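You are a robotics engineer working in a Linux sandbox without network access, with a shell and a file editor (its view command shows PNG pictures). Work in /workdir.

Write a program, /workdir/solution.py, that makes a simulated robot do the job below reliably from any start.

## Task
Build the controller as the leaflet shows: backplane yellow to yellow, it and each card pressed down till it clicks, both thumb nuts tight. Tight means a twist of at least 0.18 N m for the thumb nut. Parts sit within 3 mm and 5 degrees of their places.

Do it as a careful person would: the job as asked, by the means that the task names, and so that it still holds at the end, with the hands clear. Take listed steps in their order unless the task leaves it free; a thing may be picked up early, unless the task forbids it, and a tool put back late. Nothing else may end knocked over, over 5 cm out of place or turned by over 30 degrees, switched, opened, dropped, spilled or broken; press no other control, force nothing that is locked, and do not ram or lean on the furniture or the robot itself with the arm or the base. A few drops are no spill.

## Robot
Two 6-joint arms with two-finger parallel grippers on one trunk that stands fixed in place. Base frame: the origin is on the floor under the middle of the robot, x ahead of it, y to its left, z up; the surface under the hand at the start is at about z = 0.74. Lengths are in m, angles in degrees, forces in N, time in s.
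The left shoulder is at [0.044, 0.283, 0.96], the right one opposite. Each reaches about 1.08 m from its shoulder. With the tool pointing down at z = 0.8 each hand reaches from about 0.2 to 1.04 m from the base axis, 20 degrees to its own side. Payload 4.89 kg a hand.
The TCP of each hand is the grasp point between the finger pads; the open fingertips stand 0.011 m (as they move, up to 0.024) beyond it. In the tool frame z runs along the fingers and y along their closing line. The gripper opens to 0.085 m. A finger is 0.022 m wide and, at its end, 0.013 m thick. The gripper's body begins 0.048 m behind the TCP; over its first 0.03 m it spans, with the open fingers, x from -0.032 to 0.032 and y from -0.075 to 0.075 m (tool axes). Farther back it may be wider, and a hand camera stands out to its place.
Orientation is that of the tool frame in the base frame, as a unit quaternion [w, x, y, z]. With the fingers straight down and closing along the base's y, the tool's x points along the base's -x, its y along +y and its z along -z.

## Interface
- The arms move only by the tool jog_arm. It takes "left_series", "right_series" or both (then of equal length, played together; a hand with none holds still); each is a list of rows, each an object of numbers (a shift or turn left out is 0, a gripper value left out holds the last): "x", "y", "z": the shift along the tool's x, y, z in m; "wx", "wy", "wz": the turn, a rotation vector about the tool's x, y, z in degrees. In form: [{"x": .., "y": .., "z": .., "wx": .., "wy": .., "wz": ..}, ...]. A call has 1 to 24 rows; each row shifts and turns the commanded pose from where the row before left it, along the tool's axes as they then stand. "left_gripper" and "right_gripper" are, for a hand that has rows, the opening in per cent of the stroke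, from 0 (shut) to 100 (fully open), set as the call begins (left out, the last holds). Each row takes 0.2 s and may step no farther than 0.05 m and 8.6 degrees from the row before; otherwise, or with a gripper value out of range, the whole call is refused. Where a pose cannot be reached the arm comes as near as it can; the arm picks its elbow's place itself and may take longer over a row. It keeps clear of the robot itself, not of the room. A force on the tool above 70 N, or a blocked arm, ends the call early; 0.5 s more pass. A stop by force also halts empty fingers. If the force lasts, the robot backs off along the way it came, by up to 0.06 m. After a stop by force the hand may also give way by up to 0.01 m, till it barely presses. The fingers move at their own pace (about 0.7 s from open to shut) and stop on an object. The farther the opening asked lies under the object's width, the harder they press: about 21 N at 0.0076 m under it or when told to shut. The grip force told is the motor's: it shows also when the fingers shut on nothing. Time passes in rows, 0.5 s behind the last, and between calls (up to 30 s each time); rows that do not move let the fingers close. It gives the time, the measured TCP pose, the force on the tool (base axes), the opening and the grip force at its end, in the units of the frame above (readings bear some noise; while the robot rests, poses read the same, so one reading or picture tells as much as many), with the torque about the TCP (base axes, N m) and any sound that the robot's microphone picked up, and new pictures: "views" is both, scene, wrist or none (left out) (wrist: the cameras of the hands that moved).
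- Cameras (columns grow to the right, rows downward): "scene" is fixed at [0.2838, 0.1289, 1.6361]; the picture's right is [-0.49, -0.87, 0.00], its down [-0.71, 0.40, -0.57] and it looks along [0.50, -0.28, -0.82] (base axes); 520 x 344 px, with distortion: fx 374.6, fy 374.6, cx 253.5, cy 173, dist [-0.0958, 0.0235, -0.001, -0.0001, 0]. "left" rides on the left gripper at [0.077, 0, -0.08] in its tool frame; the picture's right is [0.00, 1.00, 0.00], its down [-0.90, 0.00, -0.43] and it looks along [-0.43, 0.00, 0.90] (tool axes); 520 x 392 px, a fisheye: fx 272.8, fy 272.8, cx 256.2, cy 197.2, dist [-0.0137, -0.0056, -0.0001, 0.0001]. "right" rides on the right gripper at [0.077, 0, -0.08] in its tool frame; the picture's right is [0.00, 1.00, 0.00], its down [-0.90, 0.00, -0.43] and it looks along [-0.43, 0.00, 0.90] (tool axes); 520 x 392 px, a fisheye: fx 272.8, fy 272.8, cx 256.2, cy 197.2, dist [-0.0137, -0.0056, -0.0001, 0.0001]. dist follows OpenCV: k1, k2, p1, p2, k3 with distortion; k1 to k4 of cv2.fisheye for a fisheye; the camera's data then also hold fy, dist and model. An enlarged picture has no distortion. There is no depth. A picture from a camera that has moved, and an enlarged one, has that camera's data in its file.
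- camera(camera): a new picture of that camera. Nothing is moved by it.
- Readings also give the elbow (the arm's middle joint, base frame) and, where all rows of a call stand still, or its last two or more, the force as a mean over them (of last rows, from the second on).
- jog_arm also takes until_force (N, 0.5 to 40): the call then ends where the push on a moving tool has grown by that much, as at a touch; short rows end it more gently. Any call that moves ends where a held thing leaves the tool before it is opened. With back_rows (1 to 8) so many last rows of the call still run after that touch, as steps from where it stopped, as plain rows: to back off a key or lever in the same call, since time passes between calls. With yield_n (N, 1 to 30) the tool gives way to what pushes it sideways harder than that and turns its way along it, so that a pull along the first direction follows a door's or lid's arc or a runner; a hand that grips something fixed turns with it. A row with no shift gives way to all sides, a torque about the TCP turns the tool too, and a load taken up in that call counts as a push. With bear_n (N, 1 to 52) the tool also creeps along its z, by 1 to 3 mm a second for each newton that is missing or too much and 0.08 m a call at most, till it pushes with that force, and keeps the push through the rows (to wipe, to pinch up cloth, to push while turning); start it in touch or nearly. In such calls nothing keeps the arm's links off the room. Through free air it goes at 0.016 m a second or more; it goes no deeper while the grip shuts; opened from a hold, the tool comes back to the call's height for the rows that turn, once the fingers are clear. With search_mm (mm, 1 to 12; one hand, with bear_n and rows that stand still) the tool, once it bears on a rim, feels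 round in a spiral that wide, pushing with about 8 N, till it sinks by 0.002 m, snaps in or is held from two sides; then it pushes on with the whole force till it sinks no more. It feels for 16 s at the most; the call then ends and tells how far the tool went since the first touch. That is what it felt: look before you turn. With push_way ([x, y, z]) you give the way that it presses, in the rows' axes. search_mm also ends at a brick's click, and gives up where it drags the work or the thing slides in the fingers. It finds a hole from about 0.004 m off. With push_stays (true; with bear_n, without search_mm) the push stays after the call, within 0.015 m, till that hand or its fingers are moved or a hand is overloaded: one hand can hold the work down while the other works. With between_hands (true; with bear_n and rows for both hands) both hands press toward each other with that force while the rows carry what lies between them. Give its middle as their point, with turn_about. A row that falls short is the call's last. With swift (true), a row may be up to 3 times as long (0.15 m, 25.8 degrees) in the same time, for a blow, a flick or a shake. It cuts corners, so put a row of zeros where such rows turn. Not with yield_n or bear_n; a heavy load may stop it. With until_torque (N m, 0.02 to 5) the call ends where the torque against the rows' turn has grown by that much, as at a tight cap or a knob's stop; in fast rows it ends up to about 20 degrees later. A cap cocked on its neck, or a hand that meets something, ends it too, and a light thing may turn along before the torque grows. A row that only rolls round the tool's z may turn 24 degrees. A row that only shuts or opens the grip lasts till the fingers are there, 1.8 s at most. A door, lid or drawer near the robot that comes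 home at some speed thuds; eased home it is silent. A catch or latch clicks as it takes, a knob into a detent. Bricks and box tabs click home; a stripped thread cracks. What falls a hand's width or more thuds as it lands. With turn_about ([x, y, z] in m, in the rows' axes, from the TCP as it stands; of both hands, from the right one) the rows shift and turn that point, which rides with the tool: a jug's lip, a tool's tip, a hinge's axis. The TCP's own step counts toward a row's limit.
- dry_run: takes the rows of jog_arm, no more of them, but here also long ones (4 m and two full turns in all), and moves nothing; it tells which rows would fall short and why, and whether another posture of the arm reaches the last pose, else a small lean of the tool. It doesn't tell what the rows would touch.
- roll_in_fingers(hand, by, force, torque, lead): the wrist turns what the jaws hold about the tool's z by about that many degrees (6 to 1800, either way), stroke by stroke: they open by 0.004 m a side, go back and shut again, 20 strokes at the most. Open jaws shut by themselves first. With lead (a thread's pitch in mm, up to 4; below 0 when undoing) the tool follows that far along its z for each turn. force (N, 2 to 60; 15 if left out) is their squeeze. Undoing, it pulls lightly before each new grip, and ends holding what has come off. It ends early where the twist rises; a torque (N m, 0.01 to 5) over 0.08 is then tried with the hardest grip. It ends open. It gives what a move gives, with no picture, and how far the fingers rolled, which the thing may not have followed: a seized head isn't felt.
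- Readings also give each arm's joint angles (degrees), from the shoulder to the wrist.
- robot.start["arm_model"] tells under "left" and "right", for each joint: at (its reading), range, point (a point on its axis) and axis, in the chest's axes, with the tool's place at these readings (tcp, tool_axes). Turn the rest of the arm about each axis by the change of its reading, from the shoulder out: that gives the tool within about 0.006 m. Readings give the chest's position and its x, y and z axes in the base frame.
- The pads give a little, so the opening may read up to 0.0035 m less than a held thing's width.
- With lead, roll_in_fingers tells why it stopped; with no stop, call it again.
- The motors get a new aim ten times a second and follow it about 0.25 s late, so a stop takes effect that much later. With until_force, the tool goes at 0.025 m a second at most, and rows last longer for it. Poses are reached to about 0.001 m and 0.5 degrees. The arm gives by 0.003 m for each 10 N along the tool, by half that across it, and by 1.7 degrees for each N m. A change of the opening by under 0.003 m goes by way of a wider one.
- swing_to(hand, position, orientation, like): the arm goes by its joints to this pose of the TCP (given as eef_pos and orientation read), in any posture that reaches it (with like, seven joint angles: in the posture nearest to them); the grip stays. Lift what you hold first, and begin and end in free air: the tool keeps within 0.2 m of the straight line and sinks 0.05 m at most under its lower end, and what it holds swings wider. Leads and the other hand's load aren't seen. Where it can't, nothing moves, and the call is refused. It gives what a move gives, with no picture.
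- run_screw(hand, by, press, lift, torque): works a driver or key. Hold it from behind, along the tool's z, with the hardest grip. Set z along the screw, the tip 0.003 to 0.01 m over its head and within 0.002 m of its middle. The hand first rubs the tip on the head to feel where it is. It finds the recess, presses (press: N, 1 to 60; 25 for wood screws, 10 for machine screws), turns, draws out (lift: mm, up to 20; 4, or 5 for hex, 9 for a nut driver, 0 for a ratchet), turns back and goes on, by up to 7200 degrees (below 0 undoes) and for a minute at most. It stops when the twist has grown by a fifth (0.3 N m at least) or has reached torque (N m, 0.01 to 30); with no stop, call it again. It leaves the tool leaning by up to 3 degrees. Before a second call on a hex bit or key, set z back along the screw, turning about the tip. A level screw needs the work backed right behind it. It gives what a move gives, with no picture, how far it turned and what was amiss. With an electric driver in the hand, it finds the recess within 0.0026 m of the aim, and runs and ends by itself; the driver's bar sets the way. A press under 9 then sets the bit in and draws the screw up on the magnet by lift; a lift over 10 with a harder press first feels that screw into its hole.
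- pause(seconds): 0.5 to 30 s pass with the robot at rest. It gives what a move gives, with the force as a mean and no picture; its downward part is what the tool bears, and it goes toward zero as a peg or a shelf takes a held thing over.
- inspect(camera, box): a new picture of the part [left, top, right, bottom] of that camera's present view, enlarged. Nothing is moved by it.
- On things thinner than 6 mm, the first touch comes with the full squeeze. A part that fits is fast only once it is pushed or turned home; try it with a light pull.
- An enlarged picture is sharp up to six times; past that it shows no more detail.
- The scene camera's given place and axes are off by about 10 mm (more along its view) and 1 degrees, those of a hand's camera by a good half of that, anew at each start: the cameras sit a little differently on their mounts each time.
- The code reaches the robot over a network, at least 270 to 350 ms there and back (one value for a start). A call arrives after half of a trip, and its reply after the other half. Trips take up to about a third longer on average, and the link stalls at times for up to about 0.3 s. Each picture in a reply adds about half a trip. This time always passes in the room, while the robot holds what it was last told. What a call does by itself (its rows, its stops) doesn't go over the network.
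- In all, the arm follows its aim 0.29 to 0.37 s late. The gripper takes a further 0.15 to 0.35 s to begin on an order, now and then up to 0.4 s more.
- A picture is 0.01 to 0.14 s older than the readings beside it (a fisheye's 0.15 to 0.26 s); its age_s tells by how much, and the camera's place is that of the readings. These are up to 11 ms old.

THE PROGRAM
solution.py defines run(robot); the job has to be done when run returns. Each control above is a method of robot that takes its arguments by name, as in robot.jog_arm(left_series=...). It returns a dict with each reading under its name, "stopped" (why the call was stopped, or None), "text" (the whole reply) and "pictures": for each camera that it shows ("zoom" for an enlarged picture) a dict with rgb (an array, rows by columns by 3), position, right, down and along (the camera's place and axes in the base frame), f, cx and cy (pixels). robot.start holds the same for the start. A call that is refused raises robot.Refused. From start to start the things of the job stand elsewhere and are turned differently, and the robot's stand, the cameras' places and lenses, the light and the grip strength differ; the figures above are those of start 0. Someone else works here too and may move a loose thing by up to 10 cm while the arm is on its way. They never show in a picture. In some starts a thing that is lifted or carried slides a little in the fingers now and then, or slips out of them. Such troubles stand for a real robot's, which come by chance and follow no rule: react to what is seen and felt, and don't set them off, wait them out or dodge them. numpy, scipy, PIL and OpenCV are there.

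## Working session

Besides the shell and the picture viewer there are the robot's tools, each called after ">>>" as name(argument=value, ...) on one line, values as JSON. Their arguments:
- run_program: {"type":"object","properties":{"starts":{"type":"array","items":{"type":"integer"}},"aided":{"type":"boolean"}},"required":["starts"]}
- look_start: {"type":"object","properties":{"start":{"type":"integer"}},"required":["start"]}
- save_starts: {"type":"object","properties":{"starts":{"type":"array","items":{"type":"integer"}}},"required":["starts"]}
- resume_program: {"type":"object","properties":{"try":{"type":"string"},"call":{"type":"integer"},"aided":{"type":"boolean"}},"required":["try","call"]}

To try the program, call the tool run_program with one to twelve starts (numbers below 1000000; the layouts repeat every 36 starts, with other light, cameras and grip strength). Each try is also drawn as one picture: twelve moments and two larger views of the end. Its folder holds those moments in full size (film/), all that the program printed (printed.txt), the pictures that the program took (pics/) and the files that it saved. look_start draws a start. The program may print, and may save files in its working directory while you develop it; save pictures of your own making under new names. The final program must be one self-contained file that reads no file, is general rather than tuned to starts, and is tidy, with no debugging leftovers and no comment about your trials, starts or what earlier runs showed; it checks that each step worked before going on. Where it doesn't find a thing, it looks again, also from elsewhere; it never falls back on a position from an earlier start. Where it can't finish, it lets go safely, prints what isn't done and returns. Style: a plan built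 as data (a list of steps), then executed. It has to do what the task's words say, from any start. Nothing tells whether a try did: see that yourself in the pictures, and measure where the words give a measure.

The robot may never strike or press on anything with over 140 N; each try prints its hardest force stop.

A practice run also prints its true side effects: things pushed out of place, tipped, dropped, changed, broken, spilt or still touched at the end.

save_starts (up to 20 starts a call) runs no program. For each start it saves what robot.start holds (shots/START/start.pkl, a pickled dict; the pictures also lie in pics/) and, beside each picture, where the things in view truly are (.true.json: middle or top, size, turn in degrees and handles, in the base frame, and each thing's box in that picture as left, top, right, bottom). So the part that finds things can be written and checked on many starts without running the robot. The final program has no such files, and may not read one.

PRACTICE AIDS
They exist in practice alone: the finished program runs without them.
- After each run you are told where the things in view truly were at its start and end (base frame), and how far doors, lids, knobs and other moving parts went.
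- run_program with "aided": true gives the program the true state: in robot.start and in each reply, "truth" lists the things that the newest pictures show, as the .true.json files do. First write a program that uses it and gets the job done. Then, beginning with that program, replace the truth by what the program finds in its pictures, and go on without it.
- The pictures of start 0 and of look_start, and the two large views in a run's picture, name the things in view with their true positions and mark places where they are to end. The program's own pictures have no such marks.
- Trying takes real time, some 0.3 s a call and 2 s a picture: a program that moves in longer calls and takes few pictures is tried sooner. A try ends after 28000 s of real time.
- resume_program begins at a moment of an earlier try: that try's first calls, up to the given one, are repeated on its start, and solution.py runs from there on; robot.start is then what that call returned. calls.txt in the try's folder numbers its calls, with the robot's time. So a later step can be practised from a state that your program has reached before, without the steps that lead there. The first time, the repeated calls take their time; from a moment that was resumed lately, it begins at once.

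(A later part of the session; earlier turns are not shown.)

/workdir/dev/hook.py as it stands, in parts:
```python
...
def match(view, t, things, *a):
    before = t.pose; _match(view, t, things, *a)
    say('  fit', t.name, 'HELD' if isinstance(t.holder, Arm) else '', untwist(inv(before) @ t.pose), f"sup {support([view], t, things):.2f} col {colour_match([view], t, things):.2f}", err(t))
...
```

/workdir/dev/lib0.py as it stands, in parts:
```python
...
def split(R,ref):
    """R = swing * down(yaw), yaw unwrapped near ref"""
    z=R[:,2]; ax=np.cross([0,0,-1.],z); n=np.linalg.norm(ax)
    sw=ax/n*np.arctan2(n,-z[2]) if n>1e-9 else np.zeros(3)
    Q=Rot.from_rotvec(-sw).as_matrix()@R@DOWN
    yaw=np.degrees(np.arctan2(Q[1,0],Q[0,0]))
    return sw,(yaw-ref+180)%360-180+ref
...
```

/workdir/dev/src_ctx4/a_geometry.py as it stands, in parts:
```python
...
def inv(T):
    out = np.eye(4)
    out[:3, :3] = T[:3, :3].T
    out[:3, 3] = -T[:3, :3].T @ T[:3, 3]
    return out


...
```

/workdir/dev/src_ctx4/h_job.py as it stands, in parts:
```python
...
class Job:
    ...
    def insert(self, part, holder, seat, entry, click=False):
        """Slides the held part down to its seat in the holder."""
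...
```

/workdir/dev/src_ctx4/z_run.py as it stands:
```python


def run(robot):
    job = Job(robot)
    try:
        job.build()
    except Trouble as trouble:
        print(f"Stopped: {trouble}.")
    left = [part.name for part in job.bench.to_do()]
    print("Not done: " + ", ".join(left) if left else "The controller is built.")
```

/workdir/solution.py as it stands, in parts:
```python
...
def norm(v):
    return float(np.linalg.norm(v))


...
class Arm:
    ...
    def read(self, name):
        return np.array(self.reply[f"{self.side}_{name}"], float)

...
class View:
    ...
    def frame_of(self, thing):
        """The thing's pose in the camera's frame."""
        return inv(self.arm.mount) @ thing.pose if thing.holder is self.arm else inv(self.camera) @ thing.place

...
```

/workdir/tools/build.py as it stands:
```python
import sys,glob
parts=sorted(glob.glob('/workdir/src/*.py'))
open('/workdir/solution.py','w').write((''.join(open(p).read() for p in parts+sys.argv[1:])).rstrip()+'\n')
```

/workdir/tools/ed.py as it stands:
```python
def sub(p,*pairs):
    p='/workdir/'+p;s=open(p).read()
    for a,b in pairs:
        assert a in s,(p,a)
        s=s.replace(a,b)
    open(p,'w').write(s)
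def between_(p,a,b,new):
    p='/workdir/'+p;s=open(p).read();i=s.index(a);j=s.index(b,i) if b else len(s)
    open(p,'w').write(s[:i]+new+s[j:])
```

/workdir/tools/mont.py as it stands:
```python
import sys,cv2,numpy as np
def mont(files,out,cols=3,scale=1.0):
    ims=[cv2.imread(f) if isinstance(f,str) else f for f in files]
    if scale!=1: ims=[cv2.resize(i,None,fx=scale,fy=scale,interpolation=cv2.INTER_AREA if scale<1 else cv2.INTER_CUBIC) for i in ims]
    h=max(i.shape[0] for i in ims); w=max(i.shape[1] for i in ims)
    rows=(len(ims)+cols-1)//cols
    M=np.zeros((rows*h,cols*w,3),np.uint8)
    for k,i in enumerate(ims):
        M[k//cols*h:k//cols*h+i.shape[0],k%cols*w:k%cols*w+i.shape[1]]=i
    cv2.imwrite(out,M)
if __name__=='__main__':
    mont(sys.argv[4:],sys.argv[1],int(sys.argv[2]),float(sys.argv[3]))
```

```bash
cd /workdir && cat src/g_planner.py
```

```text
# ---------------------------------------------------------------- choosing moves

@dataclass
class Move:
    """Takes a thing to a goal: to "install" it, "park" it in a slot, "lay" it down, "drag" it or "rake" it."""
    manner: str
    thing: Thing
    grip: Grip
    goal: np.ndarray = None


class Planner:
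    """Chooses the arm, the grip and, where a part cannot go straight to its seat, the moves that come first."""

    def __init__(self, bench):
        self.bench, self.caution = bench, 0
        self.grip = None        # the one in use
        self.failed = []        # tool poses at which a grip has failed

    @contextlib.contextmanager
    def supposing(self, thing, place, without=()):
        before = thing.pose, self.bench.things
        thing.pose, self.bench.things = place, [other for other in self.bench.things if other not in without]
        try:
            yield
        finally:
            thing.pose, self.bench.things = before

    # ---- grips

    def efforts(self, grips, places, things, leaving=False):
        """How hard it is to take, or leave, a thing at each of the places with each of the grips."""
        places, columns = np.array(places), [np.zeros((len(places), 0))]
        for (side, hold), group in itertools.groupby(grips, lambda grip: (grip.side, grip.hold)):
            T = places[:, None] @ np.array([grip.grasp for grip in group])
            margin = np.repeat(self.caution * (places[:, 2, 3] < TABLE + 3), T.shape[1])
            columns.append(hardship(side, T.reshape(-1, 4, 4), hold, hold.release if leaving else hold.opening,
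                                    things, self.caution, margin).reshape(T.shape[:2]))
        return np.hstack(columns) + [grip.effort for grip in grips]

    def usable(self, holds, places, things, leaving=False):
        """The grips that serve at one of the places, each with its effort there."""
        grips = [grip for hold in holds for grip in hold.grips]
        efforts = self.efforts(grips, places, things, leaving).min(0)
        return [replace(grip, effort=effort) for grip, effort in zip(grips, efforts) if effort < np.inf]

    def takes(self, part, things=None):
        """The grips by which the part can be taken where it is. One that has failed counts as harder."""
        if isinstance(part.holder, Arm):
            return [replace(self.grip, grasp=inv(part.pose))]
        holds = part.step.holds + (part.step.spare_holds if part in self.bench.astray() else ())
        return [replace(grip, effort=grip.effort + 40 * sum(norm(offset(T, part.place @ grip.grasp)) < 14 for T in self.failed))
                for grip in self.usable(holds, [part.place], things or self.bench.others(part))]

    def easiest(self, manner, thing, grips, goals, things, extra=0.0):
        """The easiest move with one of the grips to one of the goals, each of which may cost extra."""
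        extra = np.broadcast_to(extra, len(goals))
        goals, extra = np.array(goals)[extra < np.inf], extra[extra < np.inf]
        if not (grips and len(goals)):
            return None
        drop = thing.step.drop if manner in ("install", "park") else 0
        efforts = self.efforts(grips, raised(goals, drop), things, leaving=True) + extra[:, None]
        goal, grip = np.unravel_index(efforts.argmin(), efforts.shape)
        return Move(manner, thing, grips[grip], goals[goal]) if efforts.min() < np.inf else None

    def seating(self, part, holds, goals):
        """The grips that can put the part into one of these seats or slots."""
        return self.usable([hold for hold in holds if hold.seats], raised(np.array(goals), part.step.drop),
                           self.bench.others(part), leaving=True)

    def later(self, part):
        """The things that will be around when the part's turn comes."""
        bench, earlier = self.bench, self.bench.parts[:self.bench.parts.index(part)]
        return bench.others(part, *earlier) + [Thing("cage", FULL_CAGE, bench.cage.pose)] if part.shape in (
            BAR, NUT) else bench.others(part)

    # ---- moves of a part

    def route(self, part, things=None):
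        """The move that takes the part straight to its seat."""
        grips = [grip for grip in self.takes(part, things) if grip.hold.seats]
        return self.easiest("install", part, grips, self.bench.seats(part), self.bench.others(part))

    def parking(self, part):
        """The move that stands the part in a slot from which it can go straight to its seat."""
        places, things = [place for _, place in self.bench.slots(part)], self.bench.others(part)
        if not places:
            return None
        onward = self.efforts(self.seating(part, part.step.holds, self.bench.seats(part)), places, things)
        crowded = clearance(part.shape.boxes, np.array(places), [thing for thing in things if thing.step]) < 5
        extra = onward.min(1, initial=np.inf) + 0.03 * lengths((places - part.place)[:, :3, 3])
        return self.easiest("park", part, [grip for grip in self.takes(part) if grip.hold.seats], places, things,
                            np.where(crowded, np.inf, extra))

    def free_places(self, part, things):
        """The poses in which the part can lie on the free table, the handiest first."""
        room, middles = inland(self.bench.table & (heights(things) == 0)), BENCH[::6, ::6].reshape(-1, 2)
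        reach = np.min([lengths(middles - shoulder[:2]) for shoulder in SHOULDER.values()], 0)
        effort = lengths(middles - part.place[:2, 3]) + 4 * np.maximum(0, reach - 820)
        efforts, places = [], []
        for lying, yaw in itertools.product(part.step.attitudes, ALL_ROUND[::6 if part.shape is NUT else 1]):
            T = grounded(part.shape, pose(yaw=yaw) @ lying @ pose(*-part.shape.middle))
            free = room[cells(middles[:, None] + apply(T, footprint(part.shape))[:, :2])].min(1)
            fine = (free > 24) & (reach < 900)
            efforts.append((effort + 12 * np.maximum(0, 55 - free))[fine])
            places.append(placed(np.pad(middles[fine], ((0, 0), (0, 1)))) @ T)
        return np.concatenate(places)[np.argsort(np.concatenate(efforts))]

    def staging(self, part, track=()):
        """The move that lays the part on a free spot from which it can go on, off the track that the cage is to take."""
        bench, things = self.bench, self.bench.others(part) + list(track)
        grips = easiest_few(self.takes(part), 24)
        with self.supposing(bench.cage, track[0].pose if track else bench.cage.pose):
            goals = [*bench.seats(part), *(place for _, place in bench.slots(part))]
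            holds = part.step.spare_holds if part.step.drop else part.step.holds
            onward = [grip for grip in self.seating(part, holds, goals)
                      if tilt_of(np.array(part.step.attitudes) @ grip.grasp).max() > 117]
            later = self.later(part)
        places = self.free_places(part, things) if grips and onward else ()
        for first in range(0, min(len(places), 4000), 250):
            some = places[first:first + 250]
            extra = self.efforts(onward, some, later).min(1) + 0.03 * np.arange(len(some))
            move = self.easiest("lay", part, grips, some, things, extra)
            if move:
                return move
        return None

    def spreading(self, part):
        """The move that sets a fallen part down in the open, as near as may be to the way in which it should lie."""
        things, shape = self.bench.others(part), part.shape
        ups = np.r_[LINES, -LINES]
        wrong = np.degrees(np.arccos(np.max([ups @ lying[2, :3] for lying in part.step.attitudes], 0).clip(-1, 1)))
        tilted = [grounded(shape, turn(*rotation_between(up, (0, 0, 1))) @ pose(*-shape.middle)) for up in ups]
        spots_free = [apply(place, shape.middle)[:2] for place in self.free_places(part, things)[:900:150]]
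        goals = [pose(*spot, 0, yaw) @ T for spot in spots_free for yaw in range(0, 360, 45) for T in tilted]
        return self.easiest("lay", part, easiest_few(self.takes(part), 16), goals, things,
                            np.tile(3 * wrong, len(goals) // len(ups)))

    def raking(self, part):
        """The move that pulls the bar across the table, with the open fingers behind it, to where it can be gripped.

        The hand may right itself on the way; the goal tells where the bar would be if it went along with the hand.
        """
        things, onward = self.bench.others(part), [grip for hold in part.step.holds for grip in hold.grips]
        for way, hold in BEHIND_BAR.items() if part.shape is BAR else ():
            for grip in easiest_few(self.usable([hold], [part.pose], things), 1):
                pulls = np.array([(skew * far, way * far, 0) for far in range(20, 160, 12) for skew in (0, 0.2, -0.2, 0.4, -0.4)])
                pulls = pulls[clearance(BAR.boxes, part.pose @ placed(pulls * [[[0.5]], [[1]]]), things).min(0) > 6]
                extra = self.efforts(onward, part.pose @ placed(pulls), things).min(1) + 0.1 * lengths(pulls * (3, 1, 0))
                alike = [end for end in hold.grips if end.side == grip.side and end.grasp[:3, 1] @ grip.grasp[:3, 1] > 0]
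                move = self.easiest("rake", part, alike, part.pose @ placed(pulls + (0, way * RAKE_GAP, 0)), things, extra)
                if move:
                    return Move("rake", part, grip, move.goal @ move.grip.grasp @ inv(grip.grasp))
        return None

    # ---- moves of the cage

    def accessible(self, part):
        """Whether a loose part can be got at, now or in its turn."""
        return part not in self.bench.things or self.takes(part) or self.takes(part, self.later(part)) or self.raking(part)

    def reachable(self, part):
        """Whether the part can be got into its seat with the cage where it is."""
        if part.holder:
            return self.route(part)
        return self.seating(part, part.step.holds, self.bench.seats(part)) and self.accessible(part)

    def out_of_reach(self, likely=None):
        parts = sorted(self.bench.to_do(), key=lambda part: part is not likely)
        return next((part for part in parts if not self.reachable(part)), None)

    def dragging(self):
        """The next move toward a place of the cage that serves: its drag, or that of a part out of its way."""
        bench, cage, loose = self.bench, self.bench.cage, self.bench.loose()
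        with self.supposing(cage, raised(cage.pose, -500)):
            if not all(map(self.accessible, loose)):
                return None
        fixed = [thing for thing in bench.others(cage, *loose) if thing.holder is not cage]
        solid, grips = block(cage), self.usable(BY_RAIL, [cage.pose], bench.others(cage))
        least, likely = min(8.0, clearance(solid.shape.boxes, cage.pose, fixed) - 1), None
        shifts = itertools.product(range(-160, 161, 20), range(-160, 161, 20), [0], [0], [0], (0, 25, -25, 50, -50))
        shifts = sorted(shifts, key=lambda shift: norm(shift[:2]) + 4 * abs(shift[5]))[1:]
        for overhang, shift in itertools.product((-10, 25), np.array(shifts)) if grips else ():
            places = np.array([nudged(cage.pose, shift * share) for share in (1, 0.75, 0.5, 0.25, 0.1)])
            if (not bench.table[cells(apply(places[0], footprint(CAGE, overhang)))].all()
                    or clearance(solid.shape.boxes, places, fixed).min() < least):
                continue
            track = [replace(solid, pose=place) for place in places]
            blocking = [part for part in loose if clearance(part.shape.boxes, part.pose, track)
                        < min(18, clearance(part.shape.boxes, part.pose, [solid]) - 1)]
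            with self.supposing(cage, places[0], without=blocking):
                likely = self.out_of_reach(likely)
            move = not likely and self.easiest("drag", cage, grips, places[:1], fixed)
            move = move and all(map(self.takes, blocking)) and (self.staging(blocking[0], track) if blocking else move)
            if move:
                return move
        return None

    # ---- what comes next

    def preparation(self):
        """The next move that has to be made before the cage is filled, if any. If it can, it leaves reach to spare."""
        for self.caution in (4, 0):
            if self.out_of_reach():
                move = self.dragging()
            else:
                awkward = [part for part in self.bench.loose() if not self.route(part, self.later(part))]
                move = next(filter(None, (self.staging(part) or self.raking(part) for part in awkward)), None)
            if move or not self.out_of_reach():
                break
        self.caution = 0
        return move

    def rescue(self):
        """The move that sees to a part that is still held or has fallen, if one can be made yet."""
        bench = self.bench
        held = [part for part in bench.parts if isinstance(part.holder, Arm)]
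        for part in held or bench.astray():
            direct = part is bench.to_do()[0] and not held and self.route(part)
            move = direct or self.parking(part) or self.staging(part) or self.spreading(part)
            if move:
                return move
        return None

    def next_move(self):
        """The next move for the first part of the plan that is not yet in the cage."""
        first = self.bench.to_do()[0]
        return (first is self.bench.parts[0] and self.preparation() or self.route(first) or self.parking(first)
                or not first.holder and (self.staging(first) or self.raking(first)) or self.dragging())


def easiest_few(grips, count):
    limit = sorted(grip.effort for grip in grips)[:count][-1:]
    return [grip for grip in grips if grip.effort <= limit[0]]
```

```bash
cd /workdir && cat src/h_job.py src/z_run.py
```

```text
# ---------------------------------------------------------------- the job

PARK = {"right": pose(520, -480, 1050) @ DOWN, "left": pose(520, 480, 1050) @ DOWN}
LOOKOUTS = ({"right": ((760, -260), (760, -520)), "left": ((760, 260), (760, 0))},
            {"left": ((680, -120), (840, 130)), "right": ((840, -130), (840, -400), (660, -620))})
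LEANS = ((0, 0), (0, -22), (25, -8), (0, 22), (-25, -8))
STIFFNESS, PITCH = 2.3, 1.0


class Job:
    """Carries out the plan."""

    def __init__(self, robot):
        self.robot, self.bench = robot, Bench()
        self.planner = Planner(self.bench)
        self.sounds = collections.Counter()
        self.arms = {side: Arm(robot, side, self.sounds) for side in SIDES}
        self.arm = self.arms["left"]
        self.lenses = {side: View(arm, robot.start["pictures"][side]) for side, arm in self.arms.items()}
        self.fast, self.open_latches = [], 0

    @property
    def load(self):
        return next((thing for thing in self.bench.things if thing.holder is self.arm), None)

    @property
    def latched(self):
        """How many latches hold, by what has been heard."""
        return self.sounds["snap"] - self.sounds["pop"]

    # ---- moving

    def travel(self, target, opening=None):
        """Goes up, and over all things to above the target."""
        arm, way = self.arm, self.bench.course(self.arm, target)
        if self.load and way[0][2, 3] > arm.T[2, 3] + 1:
            arm.move(raised(arm.T, min(way[0][2, 3] - arm.T[2, 3], self.planner.grip.hold.rise)), step=10)
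        if norm(offset(arm.T, way[0])) > 1:
            arm.move(way[0], step=20)
        arm.move(*way[1:], rest=2, opening=opening)

    def creep(self, target, force=6.0, step=5.0, slack=0.5):
        """Goes slowly to a pose near things. It may touch one within the slack."""
        for _ in range(3):
            if not self.arm.feel(target, force, step, rest=2) or norm(offset(self.arm.T, target)) < slack:
                return
            if norm(self.arm.force) > force / 2:
                break
        raise Trouble("something is in the way")

    def use(self, side):
        """Parks the other arm."""
        if self.arm.side != side:
            self.travel(PARK[self.arm.side])
        self.arm = self.arms[side]

    # ---- looking

    def wide_views(self, points, height):
        views = []
        for x, y in points:
            self.travel(pose(x, y, height) @ DOWN)
            views.append(View(self.arm, self.arm.listen(self.robot.camera(camera=self.arm.side))["pictures"][self.arm.side]))
        return views

    def enlarged(self, middle, size):
        left, top = np.clip(np.subtract(middle, size / 2), 0, (520 - size, 392 - size)).astype(int).tolist()
        reply = self.robot.inspect(camera=self.arm.side, box=[left, top, left + size, top + size])
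        return View(self.arm, self.arm.listen(reply)["pictures"]["zoom"])

    def close_up(self, thing, margin):
        """An enlarged view of the thing and of that much around it."""
        frame = inv(self.arm.T @ self.arm.mount) @ thing.place
        points = apply(frame, corners(thing.shape.bounds + np.outer([-margin, margin], [1, 1, 0])))
        pixels = np.clip(self.lenses[self.arm.side].project(points), (70, 10), (450, 370))
        size = max(np.ptp(pixels, axis=0).max(), 26000 / norm(points.mean(0)))
        return self.enlarged((pixels.min(0) + pixels.max(0)) / 2, int(min(size, 360)))

    def look_around(self, spot, distance, span):
        """Views of that span around the spot from several sides."""
        views = []
        for lean in LEANS:
            T = turn(*lean) @ DOWN
            T[:3, 3] = spot - distance * (T @ turn(y=-15))[:3, 2] - T[:3, :3] @ MOUNT[:3, 3]
            self.travel(T, STROKE)
            point, lens = apply(inv(self.arm.T @ self.arm.mount), spot), self.lenses[self.arm.side]
            views.append(self.enlarged(lens.project(point), int(np.clip(span * lens.f / norm(point), 80, 360))))
        return views

    def calibrate(self):
        for shift in (0, 130, 260):
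            self.travel(pose(x=shift) @ PARK[self.arm.side], STROKE)
            if calibrate(self.enlarged((256, 197), 340)) > 0.7:
                return
        raise Stuck(f"the {self.arm.side} camera does not show its fingers")

    def overview(self):
        """Wide views of the whole table, and more of them each time."""
        views = []
        for lookouts in LOOKOUTS:
            for side, points in lookouts.items():
                self.use(side)
                views += self.wide_views(points, 1050)
                self.arm.table_colour = table_colour([view for view in views if view.arm is self.arm])
            yield views

    def survey(self):
        """Calibrates both cameras and finds all things."""
        self.calibrate()
        self.use("right")
        self.calibrate()
        for views in self.overview():
            self.bench.survey(views)
            if not self.bench.sought:
                return
        raise Stuck("can't find the " + ", ".join(thing.name for thing in self.bench.sought))

    def locate(self, thing, span, view=None, doubt=ON_TABLE):
        """Corrects the place of a thing that stands on the table, and looks around if it isn't there."""
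        things, before, view = self.bench.things, thing.pose, view or self.close_up(thing, span + 10)
        match(view, thing, things, (span, span, 0, 0, 0, 0 if thing.shape is NUT else span / 3), doubt)
        there = recognised([view], thing, things) if thing.step else support([view], thing, things) > 0.5
        thing.pose = on_table(thing.pose) if there else before
        if not there:
            self.look_for(thing)
            raise Trouble(f"the {thing.name} lay elsewhere")

    def look_for(self, thing):
        """Searches for the thing from above and around its last place."""
        views = []
        for shifts in (((-60, -70), (-60, 70)), ((30, 0), (-150, 0)), ((0, -220), (0, 220))):
            views += self.wide_views(thing.place[:2, 3] + shifts, 1030)
            if self.bench.find(views, thing):
                return
        if not thing.step:
            raise Stuck(f"can't find the {thing.name}")
        self.bench.lose(thing)

    def recover(self, part):
        """Finds a part that has fallen: near the place where it was last, else where something lies on the table."""
        bench = self.bench
        strays = (spot for views in self.overview() for spot in bench.strays(views))
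        for x, y, _ in itertools.chain([apply(part.pose, part.shape.middle)], strays):
            self.use(min(SIDES, key=lambda side: max(800, norm(SHOULDER[side][:2] - (x, y))) - (side == self.arm.side)))
            spot = np.array([x, y, TABLE + 50])
            views = self.look_around(spot, 290, 220 if part.shape is NUT else 320)
            fit(views, {bench.cage: np.multiply(ON_TABLE, 0.2)}, bench.things)
            for part.pose in bench.guesses(views, part, spot):
                span = max(160, norm(np.ptp(part.shape.bounds, axis=0)) + 30)
                if bench.confirm(self.look_around(apply(part.pose, part.shape.middle), 200, span), part):
                    return
        raise Stuck(f"can't find the {part.name}")

    # ---- taking

    def reach_for(self, move):
        """Brings the open fingers around the thing."""
        bench, thing, grip = self.bench, move.thing, move.grip
        astray = thing in bench.astray()

        def hover():
            return backed(thing.place @ grip.grasp, HOVER)

        self.use(grip.side)
        self.travel(hover(), grip.hold.opening)
        if not astray:
            self.locate(thing.holder or thing, 12)
            if self.planner.efforts([grip], [thing.place], bench.others(thing)) == np.inf:
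                raise Trouble(f"the {thing.name} needs another grip")
            self.travel(hover())
        try:
            self.creep(hover())
        except Trouble:
            self.give_up(move, astray)
        if astray:
            fit([self.close_up(thing, 10)], {thing: (2, 2, 2, 1, 1, 1)}, bench.things, (8, 6, 4, 3, 2, 2))
        elif thing.holder:
            match(self.close_up(thing, 10), thing, bench.things, (3, 3, 0, 0, 0, 0), (1.5, 1.5, 0.7, 0.3, 0.5, 0.5))
        else:
            self.locate(thing, 4)
        for aside in (0, 2, -2):
            with contextlib.suppress(Trouble):
                self.creep(hover() @ pose(y=aside))
                return self.creep(thing.place @ grip.grasp @ pose(y=aside), 4, 2.5, slack=4 if astray else 1.5)
        self.give_up(move, astray)

    def give_up(self, move, lost):
        """Draws back from a grip that has failed. A part whose place is in doubt has to be looked for anew."""
        self.planner.failed.append(move.thing.place @ move.grip.grasp)
        self.arm.grip(move.grip.hold.opening)
        self.arm.move(backed(self.arm.T, HOVER), step=8)
        if lost and move.thing.step:
            self.bench.lose(move.thing)
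        raise Trouble(f"the fingers missed the {move.thing.name}")

    def grasp(self, move):
        self.reach_for(move)
        arm, thing, grip = self.arm, move.thing, move.grip
        arm.grip(0)
        if not max(-4, -grip.hold.width / 2) < arm.width - grip.hold.width < 2.5:
            self.give_up(move, lost=True)
        held = inv(arm.T) @ thing.place
        thing.pose, thing.holder = pose(y=(inv(grip.grasp) - held)[1, 3]) @ held, arm
        arm.pinch, self.planner.grip = arm.width, grip

    # ---- putting

    def let_go(self, holder=None):
        """Opens the fingers and draws them back."""
        thing, arm = self.load, self.arm
        arm.grip(self.planner.grip.hold.release)
        thing.hand_to(holder)
        arm.move(backed(arm.T, HOVER), step=8)

    def lay_down(self, goal):
        part, arm = self.load, self.arm
        self.travel(goal @ inv(part.pose))
        self.creep(raised(goal @ inv(part.pose), 10), slack=4)
        arm.feel(raised(arm.T, -16), 3, 1.5)
        self.let_go()
        if tilt_of(goal) < 1 and not part.step.drop:
            part.pose = on_table(part.pose)
        else:
            self.bench.lose(part)

    def ease(self, latched, limit):
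        """Presses down by small steps and gives way sideways. Tells whether nothing snapped or held it up."""
        arm = self.arm
        for _ in range(6):
            if self.latched > latched or arm.force[2] > limit:
                return False
            aside = arm.force[:2] * 0.2 * (1 - 1 / max(1, norm(arm.force[:2])))
            arm.move(pose(*aside, -0.7) @ arm.T, rest=3)
        return self.latched <= latched and arm.force[2] < limit

    def slide_down(self, floor, entry, drop=0):
        """Lowers the hand till it is drop over the floor, a latch snaps or it is held up. Gives its height then."""
        arm, latched = self.arm, self.latched
        for height, step in ((entry - 6, 1.5), (10, 4), (-6, 1.2)):
            level = floor + (max(height, drop) if drop else height)
            while arm.T[2, 3] > level + 0.1 and self.latched <= latched:
                if arm.feel(raised(arm.T, level - arm.T[2, 3]), 3, step) and not self.ease(latched, 5 if drop else 8):
                    return arm.T[2, 3] + max(0, arm.force[2]) / STIFFNESS - floor
        return arm.T[2, 3] - floor

    def insert(self, holder, seat, entry):
        """Slides the held part down into a seat in the holder. If it is held up, it tries again beside that touch."""
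        part, arm, aside = self.load, self.arm, 0

        def target(*miss):
            return holder.pose @ pose(*miss) @ seat @ inv(part.pose)

        self.travel(target())
        if arm.T[2, 3] > target()[2, 3] + entry + 25:
            self.locate(holder, 12)
            self.travel(target())
        for along in (0, 0, 0, 1.5, -1.5, 0, 2.5, -2.5):
            self.creep(raised(target(), entry + 8), slack=6)
            view = self.close_up(part, 35)
            self.locate(holder, 5, view, (2, 2, 0.05, 0.05, 0.05, 0.4))
            match(view, part, self.bench.things, (5, 0, 7, 0, 6, 0), (2, 0.3, 2, 0.25, 1.5, 0.25))
            arm.move(raised(target(along, aside), entry + 8), step=5, angle=2)
            height = self.slide_down(target()[2, 3], entry, part.step.drop)
            if -5 < height < (entry - 10 if part.step.drop else 4):
                return
            aside -= (2 if part.step.drop else 1) * np.sign(apply(inv(holder.pose), arm.touch)[1])
            arm.move(raised(arm.T, entry + 8 - height), step=4)
        raise Trouble(f"the {part.name} doesn't go in")

    def screw(self, start):
        """Runs the held nut down from that pose in the cage, and tightens it on the bar."""
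        nut, arm, turns, stop = self.load, self.arm, 0, ""
        arm.pinch = 0.0
        arm.jog([{"x": 0.0}] * 3, bear_n=5)
        for _ in range(5):
            if not stop and turns < 10:
                reply = arm.take(self.robot.roll_in_fingers(hand=arm.side, by=1800, lead=PITCH, torque=0.3))
                turns, stop = turns + reply["fingers rolled"] / 360, reply["stopped"] or ""
        arm.resync()
        self.let_go(self.bench.cage)
        nut.pose = raised(start, -min(turns * PITCH, 6))
        if "torque asked for" not in stop or nut.pose[2, 3] > nut.step.z - 3:
            self.bench.lose(nut)
            raise Trouble(f"the {nut.name} did not come tight")
        self.fast.append(nut)

    def tighten(self, nut):
        """Tightens a nut that is already on its stud."""
        grips, start = self.planner.usable(BY_NUT[:1], [nut.place], self.bench.others(nut)), nut.pose
        if not grips:
            raise Stuck(f"the {nut.name} is out of reach")
        self.grasp(Move("screw", nut, easiest_few(grips, 1)[0]))
        self.screw(start)

    def install(self, goal):
        """Takes the held part to its seat. One that slides in guides is let go in them, to be pressed down after."""
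        part, step, cage = self.load, self.load.step, self.bench.cage
        seat = inv(cage.pose) @ goal
        self.insert(cage, seat, step.entry)
        if step.finish == "screw":
            return self.screw(seat)
        self.let_go(cage)
        part.pose = seat
        if not step.drop:
            self.fast.append(part)

    def park(self, goal):
        """Stands the held part in a slot."""
        part = self.load
        holder = min(self.bench.slots(part), key=lambda slot: norm(slot[1] - goal))[0]
        slot = inv(holder.pose) @ goal
        self.insert(holder, slot, 15 + part.step.drop)
        self.let_go(holder)
        part.pose = slot

    def press(self, part):
        """Presses a part in the cage down with the shut fingers."""
        hold = Hold([part.step.top], ALONG_X + ALONG_Y, 35, (0, 0, 0), 25)
        grip = min(self.planner.usable([hold], [part.place], self.bench.others(part)), default=None,
                   key=lambda grip: grip.effort + 0.1 * norm(offset(self.arms[grip.side].T, part.place @ grip.grasp)))
        if grip:
            target = part.place @ grip.grasp
            self.use(grip.side)
            self.travel(target, 0)
            self.arm.feel(raised(target, 8), 4, 5)
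            height = self.slide_down(target[2, 3], 0)
            self.arm.move(raised(self.arm.T, HOVER), step=8)
            if abs(height) > 4 and part not in self.fast:
                self.bench.lose(part)
                raise Trouble(f"the {part.name} is not in its seat")

    def secure(self):
        """Presses down what has just been put in, and then the parts before it as long as a latch is open."""
        seated = [part for part in self.bench.parts if part.holder is self.bench.cage]
        latching = [part for part in seated if part.step.finish == "click"]
        for part in seated[::-1]:
            if part not in self.fast and part.step.finish == "screw":
                self.tighten(part)
            elif part not in self.fast:
                self.press(part)
                self.fast.append(part)
        for part in latching[::-1]:
            if self.latched + self.open_latches < len(latching):
                self.press(part)
        self.open_latches = max(0, len(latching) - self.latched)

    def drag(self, goal):
        cage, way = self.load, offset(self.load.place, goal) * [1, 1, 0, 0, 0, 1]
        self.arm.feel(nudged(cage.place, way) @ inv(cage.pose), 20, 5)
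        self.let_go()
        cage.pose = on_table(cage.pose)
        for part in self.bench.astray():
            self.bench.lose(part)
        self.locate(cage, 12)

    def rake(self, move):
        self.reach_for(move)
        pull = (move.goal @ move.grip.grasp - self.arm.T)[:2, 3]
        self.arm.feel(move.goal @ move.grip.grasp, 8, 5)
        move.thing.pose = pose(*pull * (1 - RAKE_GAP / norm(pull))) @ move.thing.pose
        self.arm.move(raised(self.arm.T, HOVER), step=8)
        self.locate(move.thing, 12)

    # ---- the whole

    def carry_out(self, move):
        if move.manner == "rake":
            return self.rake(move)
        if not self.load:
            self.grasp(move)
        {"install": self.install, "park": self.park, "lay": self.lay_down, "drag": self.drag}[move.manner](move.goal)

    def advance(self):
        """Does the next thing. Tells whether there was one to do."""
        bench = self.bench
        for part in bench.parts:
            if part not in bench.things:
                self.recover(part)
        move = self.planner.rescue()
        if not (move or self.load):
            self.secure()
            if not bench.to_do():
                return False
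            move = self.planner.next_move()
        if not move:
            raise Stuck("the next part is out of reach")
        self.carry_out(move)
        return True

    def build(self):
        self.survey()
        troubles = 0
        for _ in range(5 * len(PLAN)):
            try:
                if not self.advance():
                    return
            except Trouble as trouble:
                print(f"Trouble: {trouble}.")
                troubles += 1
                if self.load is self.bench.cage:
                    self.let_go()
                elif self.load and self.arm.dropped:
                    self.bench.lose(self.load)
                    self.arm.pinch = 0.0
                if troubles > 15:
                    break
        raise Stuck("too much went wrong")

    def withdraw(self):
        """Sets down whatever is still held, and takes the hand clear."""
        if self.load:
            with contextlib.suppress(Trouble):
                move = self.planner.staging(self.load) or self.planner.spreading(self.load)
                self.lay_down(move.goal) if move else self.arm.feel(raised(self.arm.T, -300), 3, 5)
        with contextlib.suppress(Trouble):
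            if self.load:
                self.let_go()
            self.travel(PARK[self.arm.side])


def run(robot):
    job = Job(robot)
    try:
        job.build()
    except (Stuck, Trouble) as reason:
        print(f"Stopped: {reason}.")
    job.withdraw()
    left = [part.name for part in job.bench.parts if part not in job.fast]
    left += [f"{job.open_latches} latch(es) not heard to click"] * bool(job.open_latches)
    print("Not done: " + ", ".join(left) if left else "The controller is built.")
```

```bash
cd /workdir && cat dev/hook.py && cat dev/inject.py && cat dev/whyr.py && cat dev/resc.py && cat dev/off.py
```

```text
# ================================================================ dev hook
import pickle, time, traceback, functools
np.set_printoptions(suppress=True, precision=1, linewidth=200)
DEV = dict(job=None, n=0, t=0, truth=[])
def _state(job):
    def h(t): return None if t.holder is None else t.holder.side if isinstance(t.holder, Arm) else job.bench.things.index(t.holder)
    names = {id(v): k for k, v in globals().items() if isinstance(v, Shape)} | {id(v): f"CARDS['{k}']" for k, v in CARDS.items()}
    return dict(things=[(t.name, names[id(t.shape)], t.pose.copy(), h(t), job.bench.parts.index(t) if t in job.bench.parts else None) for t in job.bench.things],
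                arms={s: (a.T.copy(), a.mount.copy(), a.table_colour, a.width) for s, a in job.arms.items()}, side=job.arm.side)
class _Robot:
    def __init__(s, robot): s.r = robot; s.start = robot.start; s.Refused = robot.Refused; s.calls = 0
    def __getattr__(s, name):
        def call(**kw):
            reply = getattr(s.r, name)(**kw); s.calls += 1
            DEV['t'] = reply.get('time', DEV['t'])
            odd = [l[:170] for l in reply['text'].split('\n') if l.startswith(('heard', 'fingers rolled')) or (l.startswith('stopped') and 'as was asked' not in l)]
            odd += [l[:250] for l in reply['text'].split('\n') if 'out of reach' in l]
            if odd: say('   !', *odd)
            if name in ('camera', 'inspect'):
                t = reply.get('truth'); t = t['things'] if isinstance(t, dict) else t
                DEV['truth'] = t or []
                pic = list(reply['pictures'].values())[0]
                pickle.dump(dict(pic=pic, state=_state(DEV['job']), truth=t, call=s.calls), open(f"view{DEV['n']:03}.pkl", 'wb')); DEV['n'] += 1
            return reply
        return call
def say(*a): _print(f"[{DEV['job'].robot.calls} {DEV['t']:.0f}s v{DEV['n'] - 1}]", *a, file=DEV.setdefault('f', open('log.txt', 'a')), flush=True)
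_print = print
def print(*a, **k):
    _print(*a, **k); say('>>', *a)
def err(thing):
    c = apply(thing.place, thing.shape.bounds.mean(0)); best = None
    for t in DEV['truth']:
        if thing.name.split()[0] in t['name'] and (thing.name != 'card rack'):
            d = c - np.array(t['centre']) * 1000
            if best is None or norm(d) < norm(best[0]): best = d, (yaw_of(thing.place) - t['yaw'] + 90) % 180 - 90, t['tilt']
    return '' if best is None else f"err {best[0]} yaw {best[1]:.1f} tilt {best[2]}"
_match = match
def match(view, t, things, *a):
    before = t.pose; _match(view, t, things, *a)
    say('  fit', t.name, 'HELD' if isinstance(t.holder, Arm) else '', untwist(inv(before) @ t.pose), f"sup {support([view], t, things):.2f} col {colour_match([view], t, things):.2f}", err(t))
def _trace(cls, name, show):
    f = getattr(cls, name)
    @functools.wraps(f)
    def g(self, *a, **k):
        t0 = time.process_time(); out = f(self, *a, **k); text = show(self, a, out, time.process_time() - t0)
        if text: say(text)
        return out
    setattr(cls, name, g)
def _po(T): return f"{T[:3, 3].round()} yaw {yaw_of(T):.0f} tilt {tilt_of(T):.0f}"
def _mv(m):
    if not m: return 'none'
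    return f"{m.manner} {m.thing.name} {m.grip.side} lean {180 - tilt_of(m.thing.place @ m.grip.grasp):.0f} w {m.grip.hold.width:.0f} from {_po(m.thing.place)} to {_po(m.goal)}"
def _next(s, a, o, t):
    job = DEV['job']
    pickle.dump(dict(state=_state(job), table=job.bench.table, clutter=job.bench.clutter, wall=[w.shape.boxes for w in job.bench.wall]), open(f"state{job.robot.calls:03}.pkl", 'wb'))
    return f"== {_mv(o)} ({t:.0f}s)"
_trace(Planner, 'next_move', _next)
_trace(Planner, 'rescue', lambda s, a, o, t: (o or s.bench.astray()) and _next(s, a, o, t) + ' rescue')
_trace(Arm, 'feel', lambda s, a, o, t: o and f"  touch {s.T[2, 3] - a[0][2, 3]:.1f} short F {s.force}")
_trace(Arm, 'grip', lambda s, a, o, t: f"  grip {a[0]:.0f} {ft(s)}")
def ft(a): return f"Ft {a.T[:3, :3].T @ a.force} M {a.T[:3, :3].T @ a.read('wrist_torque') * 100} w {a.width:.1f}"
_trace(Job, 'ease', lambda s, a, o, t: f"  ease {o} {ft(s.arm)}")
_trace(Job, 'slide_down', lambda s, a, o, t: f"  down at {o:.1f}")
_trace(Job, 'press', lambda s, a, o, t: f"  pressed {a[0].name} latched {s.latched}")
_trace(Bench, 'find', lambda s, a, o, t: f"  find {a[1].name} {o} {_po(a[1].pose) if o else ''} {t:.0f}s")
_trace(Bench, 'guesses', lambda s, a, o, t: f"  guesses {a[1].name} at {a[2]}: {[_po(T) for T in o]} {t:.0f}s")
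_trace(Bench, 'ranked', lambda s, a, o, t: f"    ranked {[(round(float(e[0]), 2), round(tilt_of(e[1]))) for e in o[:5]]} {t:.0f}s")
_trace(Bench, 'strays', lambda s, a, o, t: f"  strays {o}")
_trace(Bench, 'confirm', lambda s, a, o, t: f"  confirm {a[1].name} {o} {_po(a[1].place)} holder {a[1].holder and a[1].holder.name} {err(a[1])} {t:.0f}s")
_init = Job.__init__
def _ini(self, robot):
    DEV['job'] = self; _init(self, _Robot(robot))
Job.__init__ = _ini
_run = run
def run(robot):
    try: _run(robot)
    except Exception:
        say(traceback.format_exc()); raise


# ================================================================ drop injection
class _Done(BaseException): pass
INJ = dict(left=None, done=collections.Counter(), rng=None)
CAP, FIRST = 1500, (0, 1, 3, 5, 7, 9)
_grasp = Job.grasp
def _gr(self, move):
    if INJ['rng'] is None:
        INJ['rng'] = np.random.default_rng(int(abs(self.robot.start['right_ft_force'][0] * 1000 + self.robot.start['left_eef_pos'][0] * 1e5)))
        INJ['first'] = INJ['rng'].choice(FIRST); say('WINDOW', INJ['first'])
    _grasp(self, move); part = move.thing; INJ['left'] = None
    if part.step and move.manner != 'screw' and not INJ['done'][part]:
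        k = self.bench.parts.index(part)
        if k >= INJ['first'] and INJ['rng'].random() < (0.35 if 1 <= k <= 6 and INJ['first'] == 0 else 0.8):
            INJ['left'] = INJ['rng'].uniform(1.5, 7); INJ['done'][part] += 1
Job.grasp = _gr
_follow = Arm.follow
def _fo(self, poses, opening=None, **options):
    job = DEV['job']
    if DEV['t'] > CAP and not job.load: raise _Done
    if INJ['left'] is None or not job.load or not self.pinch: return _follow(self, poses, opening, **options)
    rows = int(INJ['left'] / 0.2)
    if rows >= len(poses) or options:
        INJ['left'] = None if options else max(0, INJ['left'] - 0.2 * len(poses) - 0.9); return _follow(self, poses, opening, **options)
    INJ['left'] = None
    _follow(self, poses[:max(1, rows)], opening)
    say('DROP', job.load.name, _po(job.load.place))
    self.jog([{'x': 0.0}] * 2, min(85, self.width + 14)); self.jog([{'x': 0.0}] * 2, 0); self.resync()
    if self.dropped: raise Trouble('the part slipped out of the fingers')
    say('CAUGHT', self.width)
    return _follow(self, poses[max(1, rows):] or poses[-1:], opening)
Arm.follow = _fo
_run2 = run
def run(robot):
    try: _run2(robot)
    except _Done: say('CAPPED')
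exec(open('/workdir/dev/resc.py').read().split("if __name__")[0])
def stages(part,things,holds):
    for k,hold in enumerate(holds):
        for side in SIDES if hold.grips else ():
            T=part.place@np.array([g.grasp for g in hold.grips if g.side==side]);ok=strain(side,T,0)<np.inf;c=[ok.sum()]
            f,h=finger_boxes(hold.width,hold.opening),hand_boxes(hold.opening);solid=things+[BENCH_TOP]
            ok&=(strain(side,backed(T,HOVER),0)<np.inf)&(strain(side,raised(T,hold.rise),0)<np.inf);c+=[ok.sum()]
            ok&=clearance(f,T,[BENCH_TOP])>.4;c+=[ok.sum()]
            if not ok.any(): continue
            cf,ch,cw=clearance(f,T,things),clearance(h,T,solid),clearance(JOINT[None],placed(wrist_points(side,T)),solid).min(1)
            m=np.minimum(cf-1,np.minimum(ch-3,cw-8));i=np.where(ok,m,-99).argmax()
            who=lambda b:min(solid,key=lambda t:clearance(b,T[i],[t])).name
            if m[i]>-7: print('   hold',k,side,'w',round(hold.width),[int(x) for x in c],f'best finger {cf[i]:.1f} ({who(f)}) hand {ch[i]:.1f} ({who(h)}) wrist {cw[i]:.1f} lean {180-tilt_of(T[i]):.0f}')
def plan_view(b,part,tag):
    im=np.full((400,400,3),255,'uint8');c=apply(part.place,part.shape.middle)
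    for t in b.things+b.wall:
        for bx in t.shape.boxes:
            P=apply(t.place,corners(bx));u=np.c_[200-(P[:,1]-c[1])*1.1,200-(P[:,0]-c[0])*1.1].astype(np.int32);z=min(1,(P[:,2].max()-740)/110)
            cv2.polylines(im,[cv2.convexHull(u)],True,(0,0,255) if t is part else (int(255*z),int(180*(1-z)),0),1)
    cv2.putText(im,tag+' '+str(c.round()),(4,14),0,.5,(0,0,0));return im
ims=[]
for a in sys.argv[1].split(','):
    b,part=load_scene(a);p=Planner(b)
    print(a,part.name,'takes',len(p.takes(part)),'handle at',apply(part.place,(0,0,80)).round(),'foot',part.place[:3,3].round())
    stages(part,b.others(part),part.step.holds+part.step.spare_holds);ims.append(plan_view(b,part,a))
mont(ims,'/workdir/v/a.png',3)
"""resc.py i n [names]: plays the planner on the fallen-part scenes"""
exec(open('/workdir/dev/plan_all.py').read().split("if __name__")[0])
S=pickle.load(open('/workdir/dev/scenes.pkl','rb'))
def load_scene(a):
    d=S[a];st=dict(d['state']);st['arms']={s:(PARK[s],MOUNT,None,85) for s in SIDES};b,arms,_=restore(st)
    b.table=d['table'];b.wall=[Thing('wall',Shape(list(w),spacing=400),pose(z=TABLE)) for w in d['wall']]
    return b,b.parts[d['k']]
def settle(part,goal,rng):
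    T=nudged(goal,np.r_[rng.normal(0,2,2),0,0,0,rng.normal(0,2)])
    if part.step.drop:   # rests on two of its boxes
        T=T@turn(y=90)@turn(y=-90) ;best=None
        if abs(tilt_of(T)-90)>25: 
            up=T[:3,0]*np.sign(T[2,0] or 1);T=nudged(T@pose(*part.shape.middle),np.r_[0,0,0,rotation_between(up,(0,0,1))])@pose(*-part.shape.middle)
        T=min((grounded(part.shape,turned(part.shape,T,y=a)) for a in np.arange(-25,25,.5)),key=lambda T:apply(T,(0,0,50))[2])
    else:
        up=max((s*T[:3,k] for k in range(3) for s in (1,-1) if k==2 or part.shape is not NUT or tilt_of(T)//35 in (2,)),key=lambda v:v[2])
        T=nudged(T,np.r_[0,0,0,rotation_between(up,(0,0,1))])
    return grounded(part.shape,T)
def play(a,steps=5):
    b,part=load_scene(a);p=Planner(b);out=[];t0=time.time();rng=np.random.default_rng(1);tilt=tilt_of(part.pose);n=len(p.takes(part))
    for k in range(steps):
        if part not in b.astray(): out.append('OK');break
        m=p.rescue()
        if not m: out.append('NONE');break
        t=m.thing
        out.append(f"{m.manner}{'' if t is part else '-'+t.name.split()[0]} {desc(m)}>{180-tilt_of(m.goal@m.grip.grasp):.0f} w{m.grip.hold.width:.0f} e{m.grip.effort:.0f}")
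        t.holder=None;t.pose=m.goal.copy() if m.manner in('park','install') else settle(t,m.goal,rng)
        if t.step: b.straighten(t)
    else: out.append('LOOP' if part in b.astray() else 'OK')
    print(a,part.name.split()[0],f't{tilt:.0f} n{n} {time.time()-t0:.0f}s',' | '.join(out),flush=True)
if __name__=='__main__':
    names=sys.argv[3].split(',') if len(sys.argv)>3 else list(S)
    for a in names[int(sys.argv[1])::int(sys.argv[2])]: play(a)
"""offline helpers: exec this"""
import pickle,sys,glob,json,time
for f in sorted(glob.glob('/workdir/src/[a-y]*.py')): exec(compile(open(f).read(),f,'exec'))
np.set_printoptions(suppress=True,precision=2,linewidth=170)
sys.path.insert(0,'/workdir/tools')
from mont import mont
class FakeArm(Arm):
    width=85
    def __init__(s,side): s.side=side;s.mount=MOUNT.copy();s.T=pose(520,480 if side=='left' else -480,1050)@DOWN;s.width=85
def load(run):
    L=pickle.load(open(f'/workdir/runs/{run}/log.pkl','rb'));arms={s:FakeArm(s) for s in SIDES};V=[]
    for l in L:
        if l['kind']!='pic':continue
        a=arms[l['side']];p=l['pic'];a.T=l['T'].copy();a.width=l['width'];v=View(a,p);v.tag=l['tag'];v.raw=p['rgb'];V.append(v)
    return arms,V
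def covered(things): return heights(things)>0
def layout(n):
    T={}
    for f in glob.glob(f'/workdir/shots/{n%36}/pics/*.true.json'):
        for t in json.load(open(f))['things']:
            c=np.array(t['centre'])*1000;T[(t['name'],round(c[0]),round(c[1]))]=pose(c[0],c[1],round(t['foot_top_z'][0]*1000),t['yaw'])
    W={}
    for (k,_,_),p in T.items(): W.setdefault(k.replace(' plug-in card',''),[]).append(p)
    return W
def draw(view,shown,things,scale=1,gamma=1):
    im=cv2.resize(view.raw[:,:,::-1],None,fx=scale,fy=scale,interpolation=cv2.INTER_CUBIC).copy()
    if gamma!=1: im=(255*(im/255.)**gamma).astype('uint8')
    for t in shown:
        P=apply(view.frame_of(t),t.shape.pieces);P=(P[:,:1]+(P[:,1:]-P[:,:1])*np.linspace(0,1,3)[:,None]).reshape(-1,3)
        P=P[view.clear(P,things)]
        for u in (view.project(P)+.5)*scale-.5:
            if 0<=u[0]<im.shape[1]-1 and 0<=u[1]<im.shape[0]-1: im[int(u[1]+.5),int(u[0]+.5)]=(255,0,255)
    return im
def bench_of(n):
    """a Bench at the true poses of layout n"""
    W=layout(n);b=Bench();b.sought=[]
    b.cage.pose=W['card cage'][0]
    rack=Thing('card rack',RACK,pose(*(W['white'][0][:2,3]+W['blue'][0][:2,3])/2,740,-90));stand=Thing('stand',STAND,pose(*(W['fan cassette'][0][:2,3]+W['air filter'][0][:2,3])/2,740,-90))
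    for p in b.parts:
        p.pose=W[p.name.replace(' card','')].pop()
        if p.shape in (FAN,FILTER): p.hand_to(stand)
        elif 'card' in p.name: p.hand_to(rack);p.pose[1,3]=0
    b.things=[b.cage,rack,stand]+b.parts;b.rack=rack
    return b
def mapim(b,tag,extra=()):
    im=np.dstack([b.table*150]*3).astype('uint8')
    for w in b.wall:
        for bx in w.shape.boxes[::3]: im[covered([Thing('',Shape([bx]),pose())])]=(0,0,200)
    im[covered(extra)]=(255,160,0);im[covered(b.things)]=(0,200,0)
    im=im[::-1,::-1].copy();cv2.putText(im,str(tag),(4,220),0,.5,(0,255,255));return im
def restore(state):
    arms={s:FakeArm(s) for s in SIDES};b=Bench();b.sought=[];things=[]
    for s,(T,mount,tc,w) in state['arms'].items(): a=arms[s];a.T,a.mount,a.table_colour,a.width=T,mount,tc,w
    for name,shape,p,h,k in state['things']:
        t=b.cage if name=='cage' else b.parts[k] if k is not None else Thing(name,eval(shape));t.pose=p;things.append(t)
    for t,(_,_,_,h,_) in zip(things,state['things']): t.holder=None if h is None else arms[h] if isinstance(h,str) else things[h]
    b.things=things
    return b,arms,arms[state['side']]
def getview(run,n):
    d=pickle.load(open(f'/workdir/runs/{run}/view{n:03}.pkl','rb'));b,arms,arm=restore(d['state'])
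    v=View(arm,d['pic']);v.raw=d['pic']['rgb'];v.truth=d['truth'];v.call=d['call']
    return b,v
def getstate(run,n):
    d=pickle.load(open(f'/workdir/runs/{run}/state{n:03}.pkl','rb'));b,arms,arm=restore(d['state'])
    b.table=d['table'];b.wall=[Thing('wall',Shape([x for x in w if x[0,0]<1167],spacing=400),pose(z=TABLE)) for w in d['wall']]
    return b,arms
```

```bash
cd /workdir && python3 - <<'E'
import sys; sys.path.insert(0,'/workdir/tools')
from ed import *
sub('src/h_job.py',("""            match(view, part, self.bench.things, (5, 0, 7, 0, 6, 0), (2, 0.3, 2, 0.25, 1.5, 0.25))
""","""            eye = inv(view.frame_of(part))[:3, 3] - part.shape.middle
            if not part.step.drop or arm.pinch < 40 or abs(eye[0]) > norm(eye) / 2:
                match(view, part, self.bench.things, (5, 0, 7, 0, 6, 0), (2, 0.3, 2, 0.25, 1.5, 0.25))
"""))
sub('dev/whyr.py',('.split("if __name__")[0]','.rsplit("if __name__",1)[0]'))
E
python3 tools/build.py dev/hook.py && python3 -c "import ast;ast.parse(open('solution.py').read())" && export OMP_NUM_THREADS=1 && timeout 500 python3 dev/whyr.py 0.3,1.1,1.2,6.1,9.3,29/33v59
```

```text
0.3 fan cassette takes 0 handle at [ 719. -114.  767.] foot [ 675. -168.  806.]
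1.1 yellow card takes 0 handle at [ 756. -250.  767.] foot [ 805. -192.  794.]
   hold 9 right w 17 [72, 72, 72] best finger -3.5 (cage) hand -3.3 (cage) wrist 30.0 lean 20
1.2 blue card takes 0 handle at [781. 190. 766.] foot [787. 110. 765.]
   hold 11 right w 65 [42, 38, 38] best finger -5.2 (green card) hand 0.3 (green card) wrist 30.0 lean 3
   hold 11 left w 65 [98, 94, 94] best finger -5.2 (green card) hand 0.3 (green card) wrist 30.0 lean 3
6.1 blue card takes 0 handle at [753. -64. 780.] foot [ 754. -139.  752.]
9.3 fan cassette takes 0 handle at [ 945. -415.  749.] foot [ 935. -494.  756.]
29/33v59 white card takes 8 handle at [780. -14. 746.] foot [764.  64. 746.]
   hold 3 right w 48 [234, 224, 224] best finger 1.4 (cage) hand 0.6 (cage) wrist 30.0 lean 25
   hold 3 left w 48 [156, 152, 152] best finger 1.4 (cage) hand 0.6 (cage) wrist 30.0 lean 25
   hold 8 right w 65 [110, 106, 106] best finger 5.3 (table) hand 6.2 (thumb nut) wrist 30.0 lean 50
   hold 8 left w 65 [126, 122, 122] best finger 5.3 (table) hand 6.2 (thumb nut) wrist 30.0 lean 50
```

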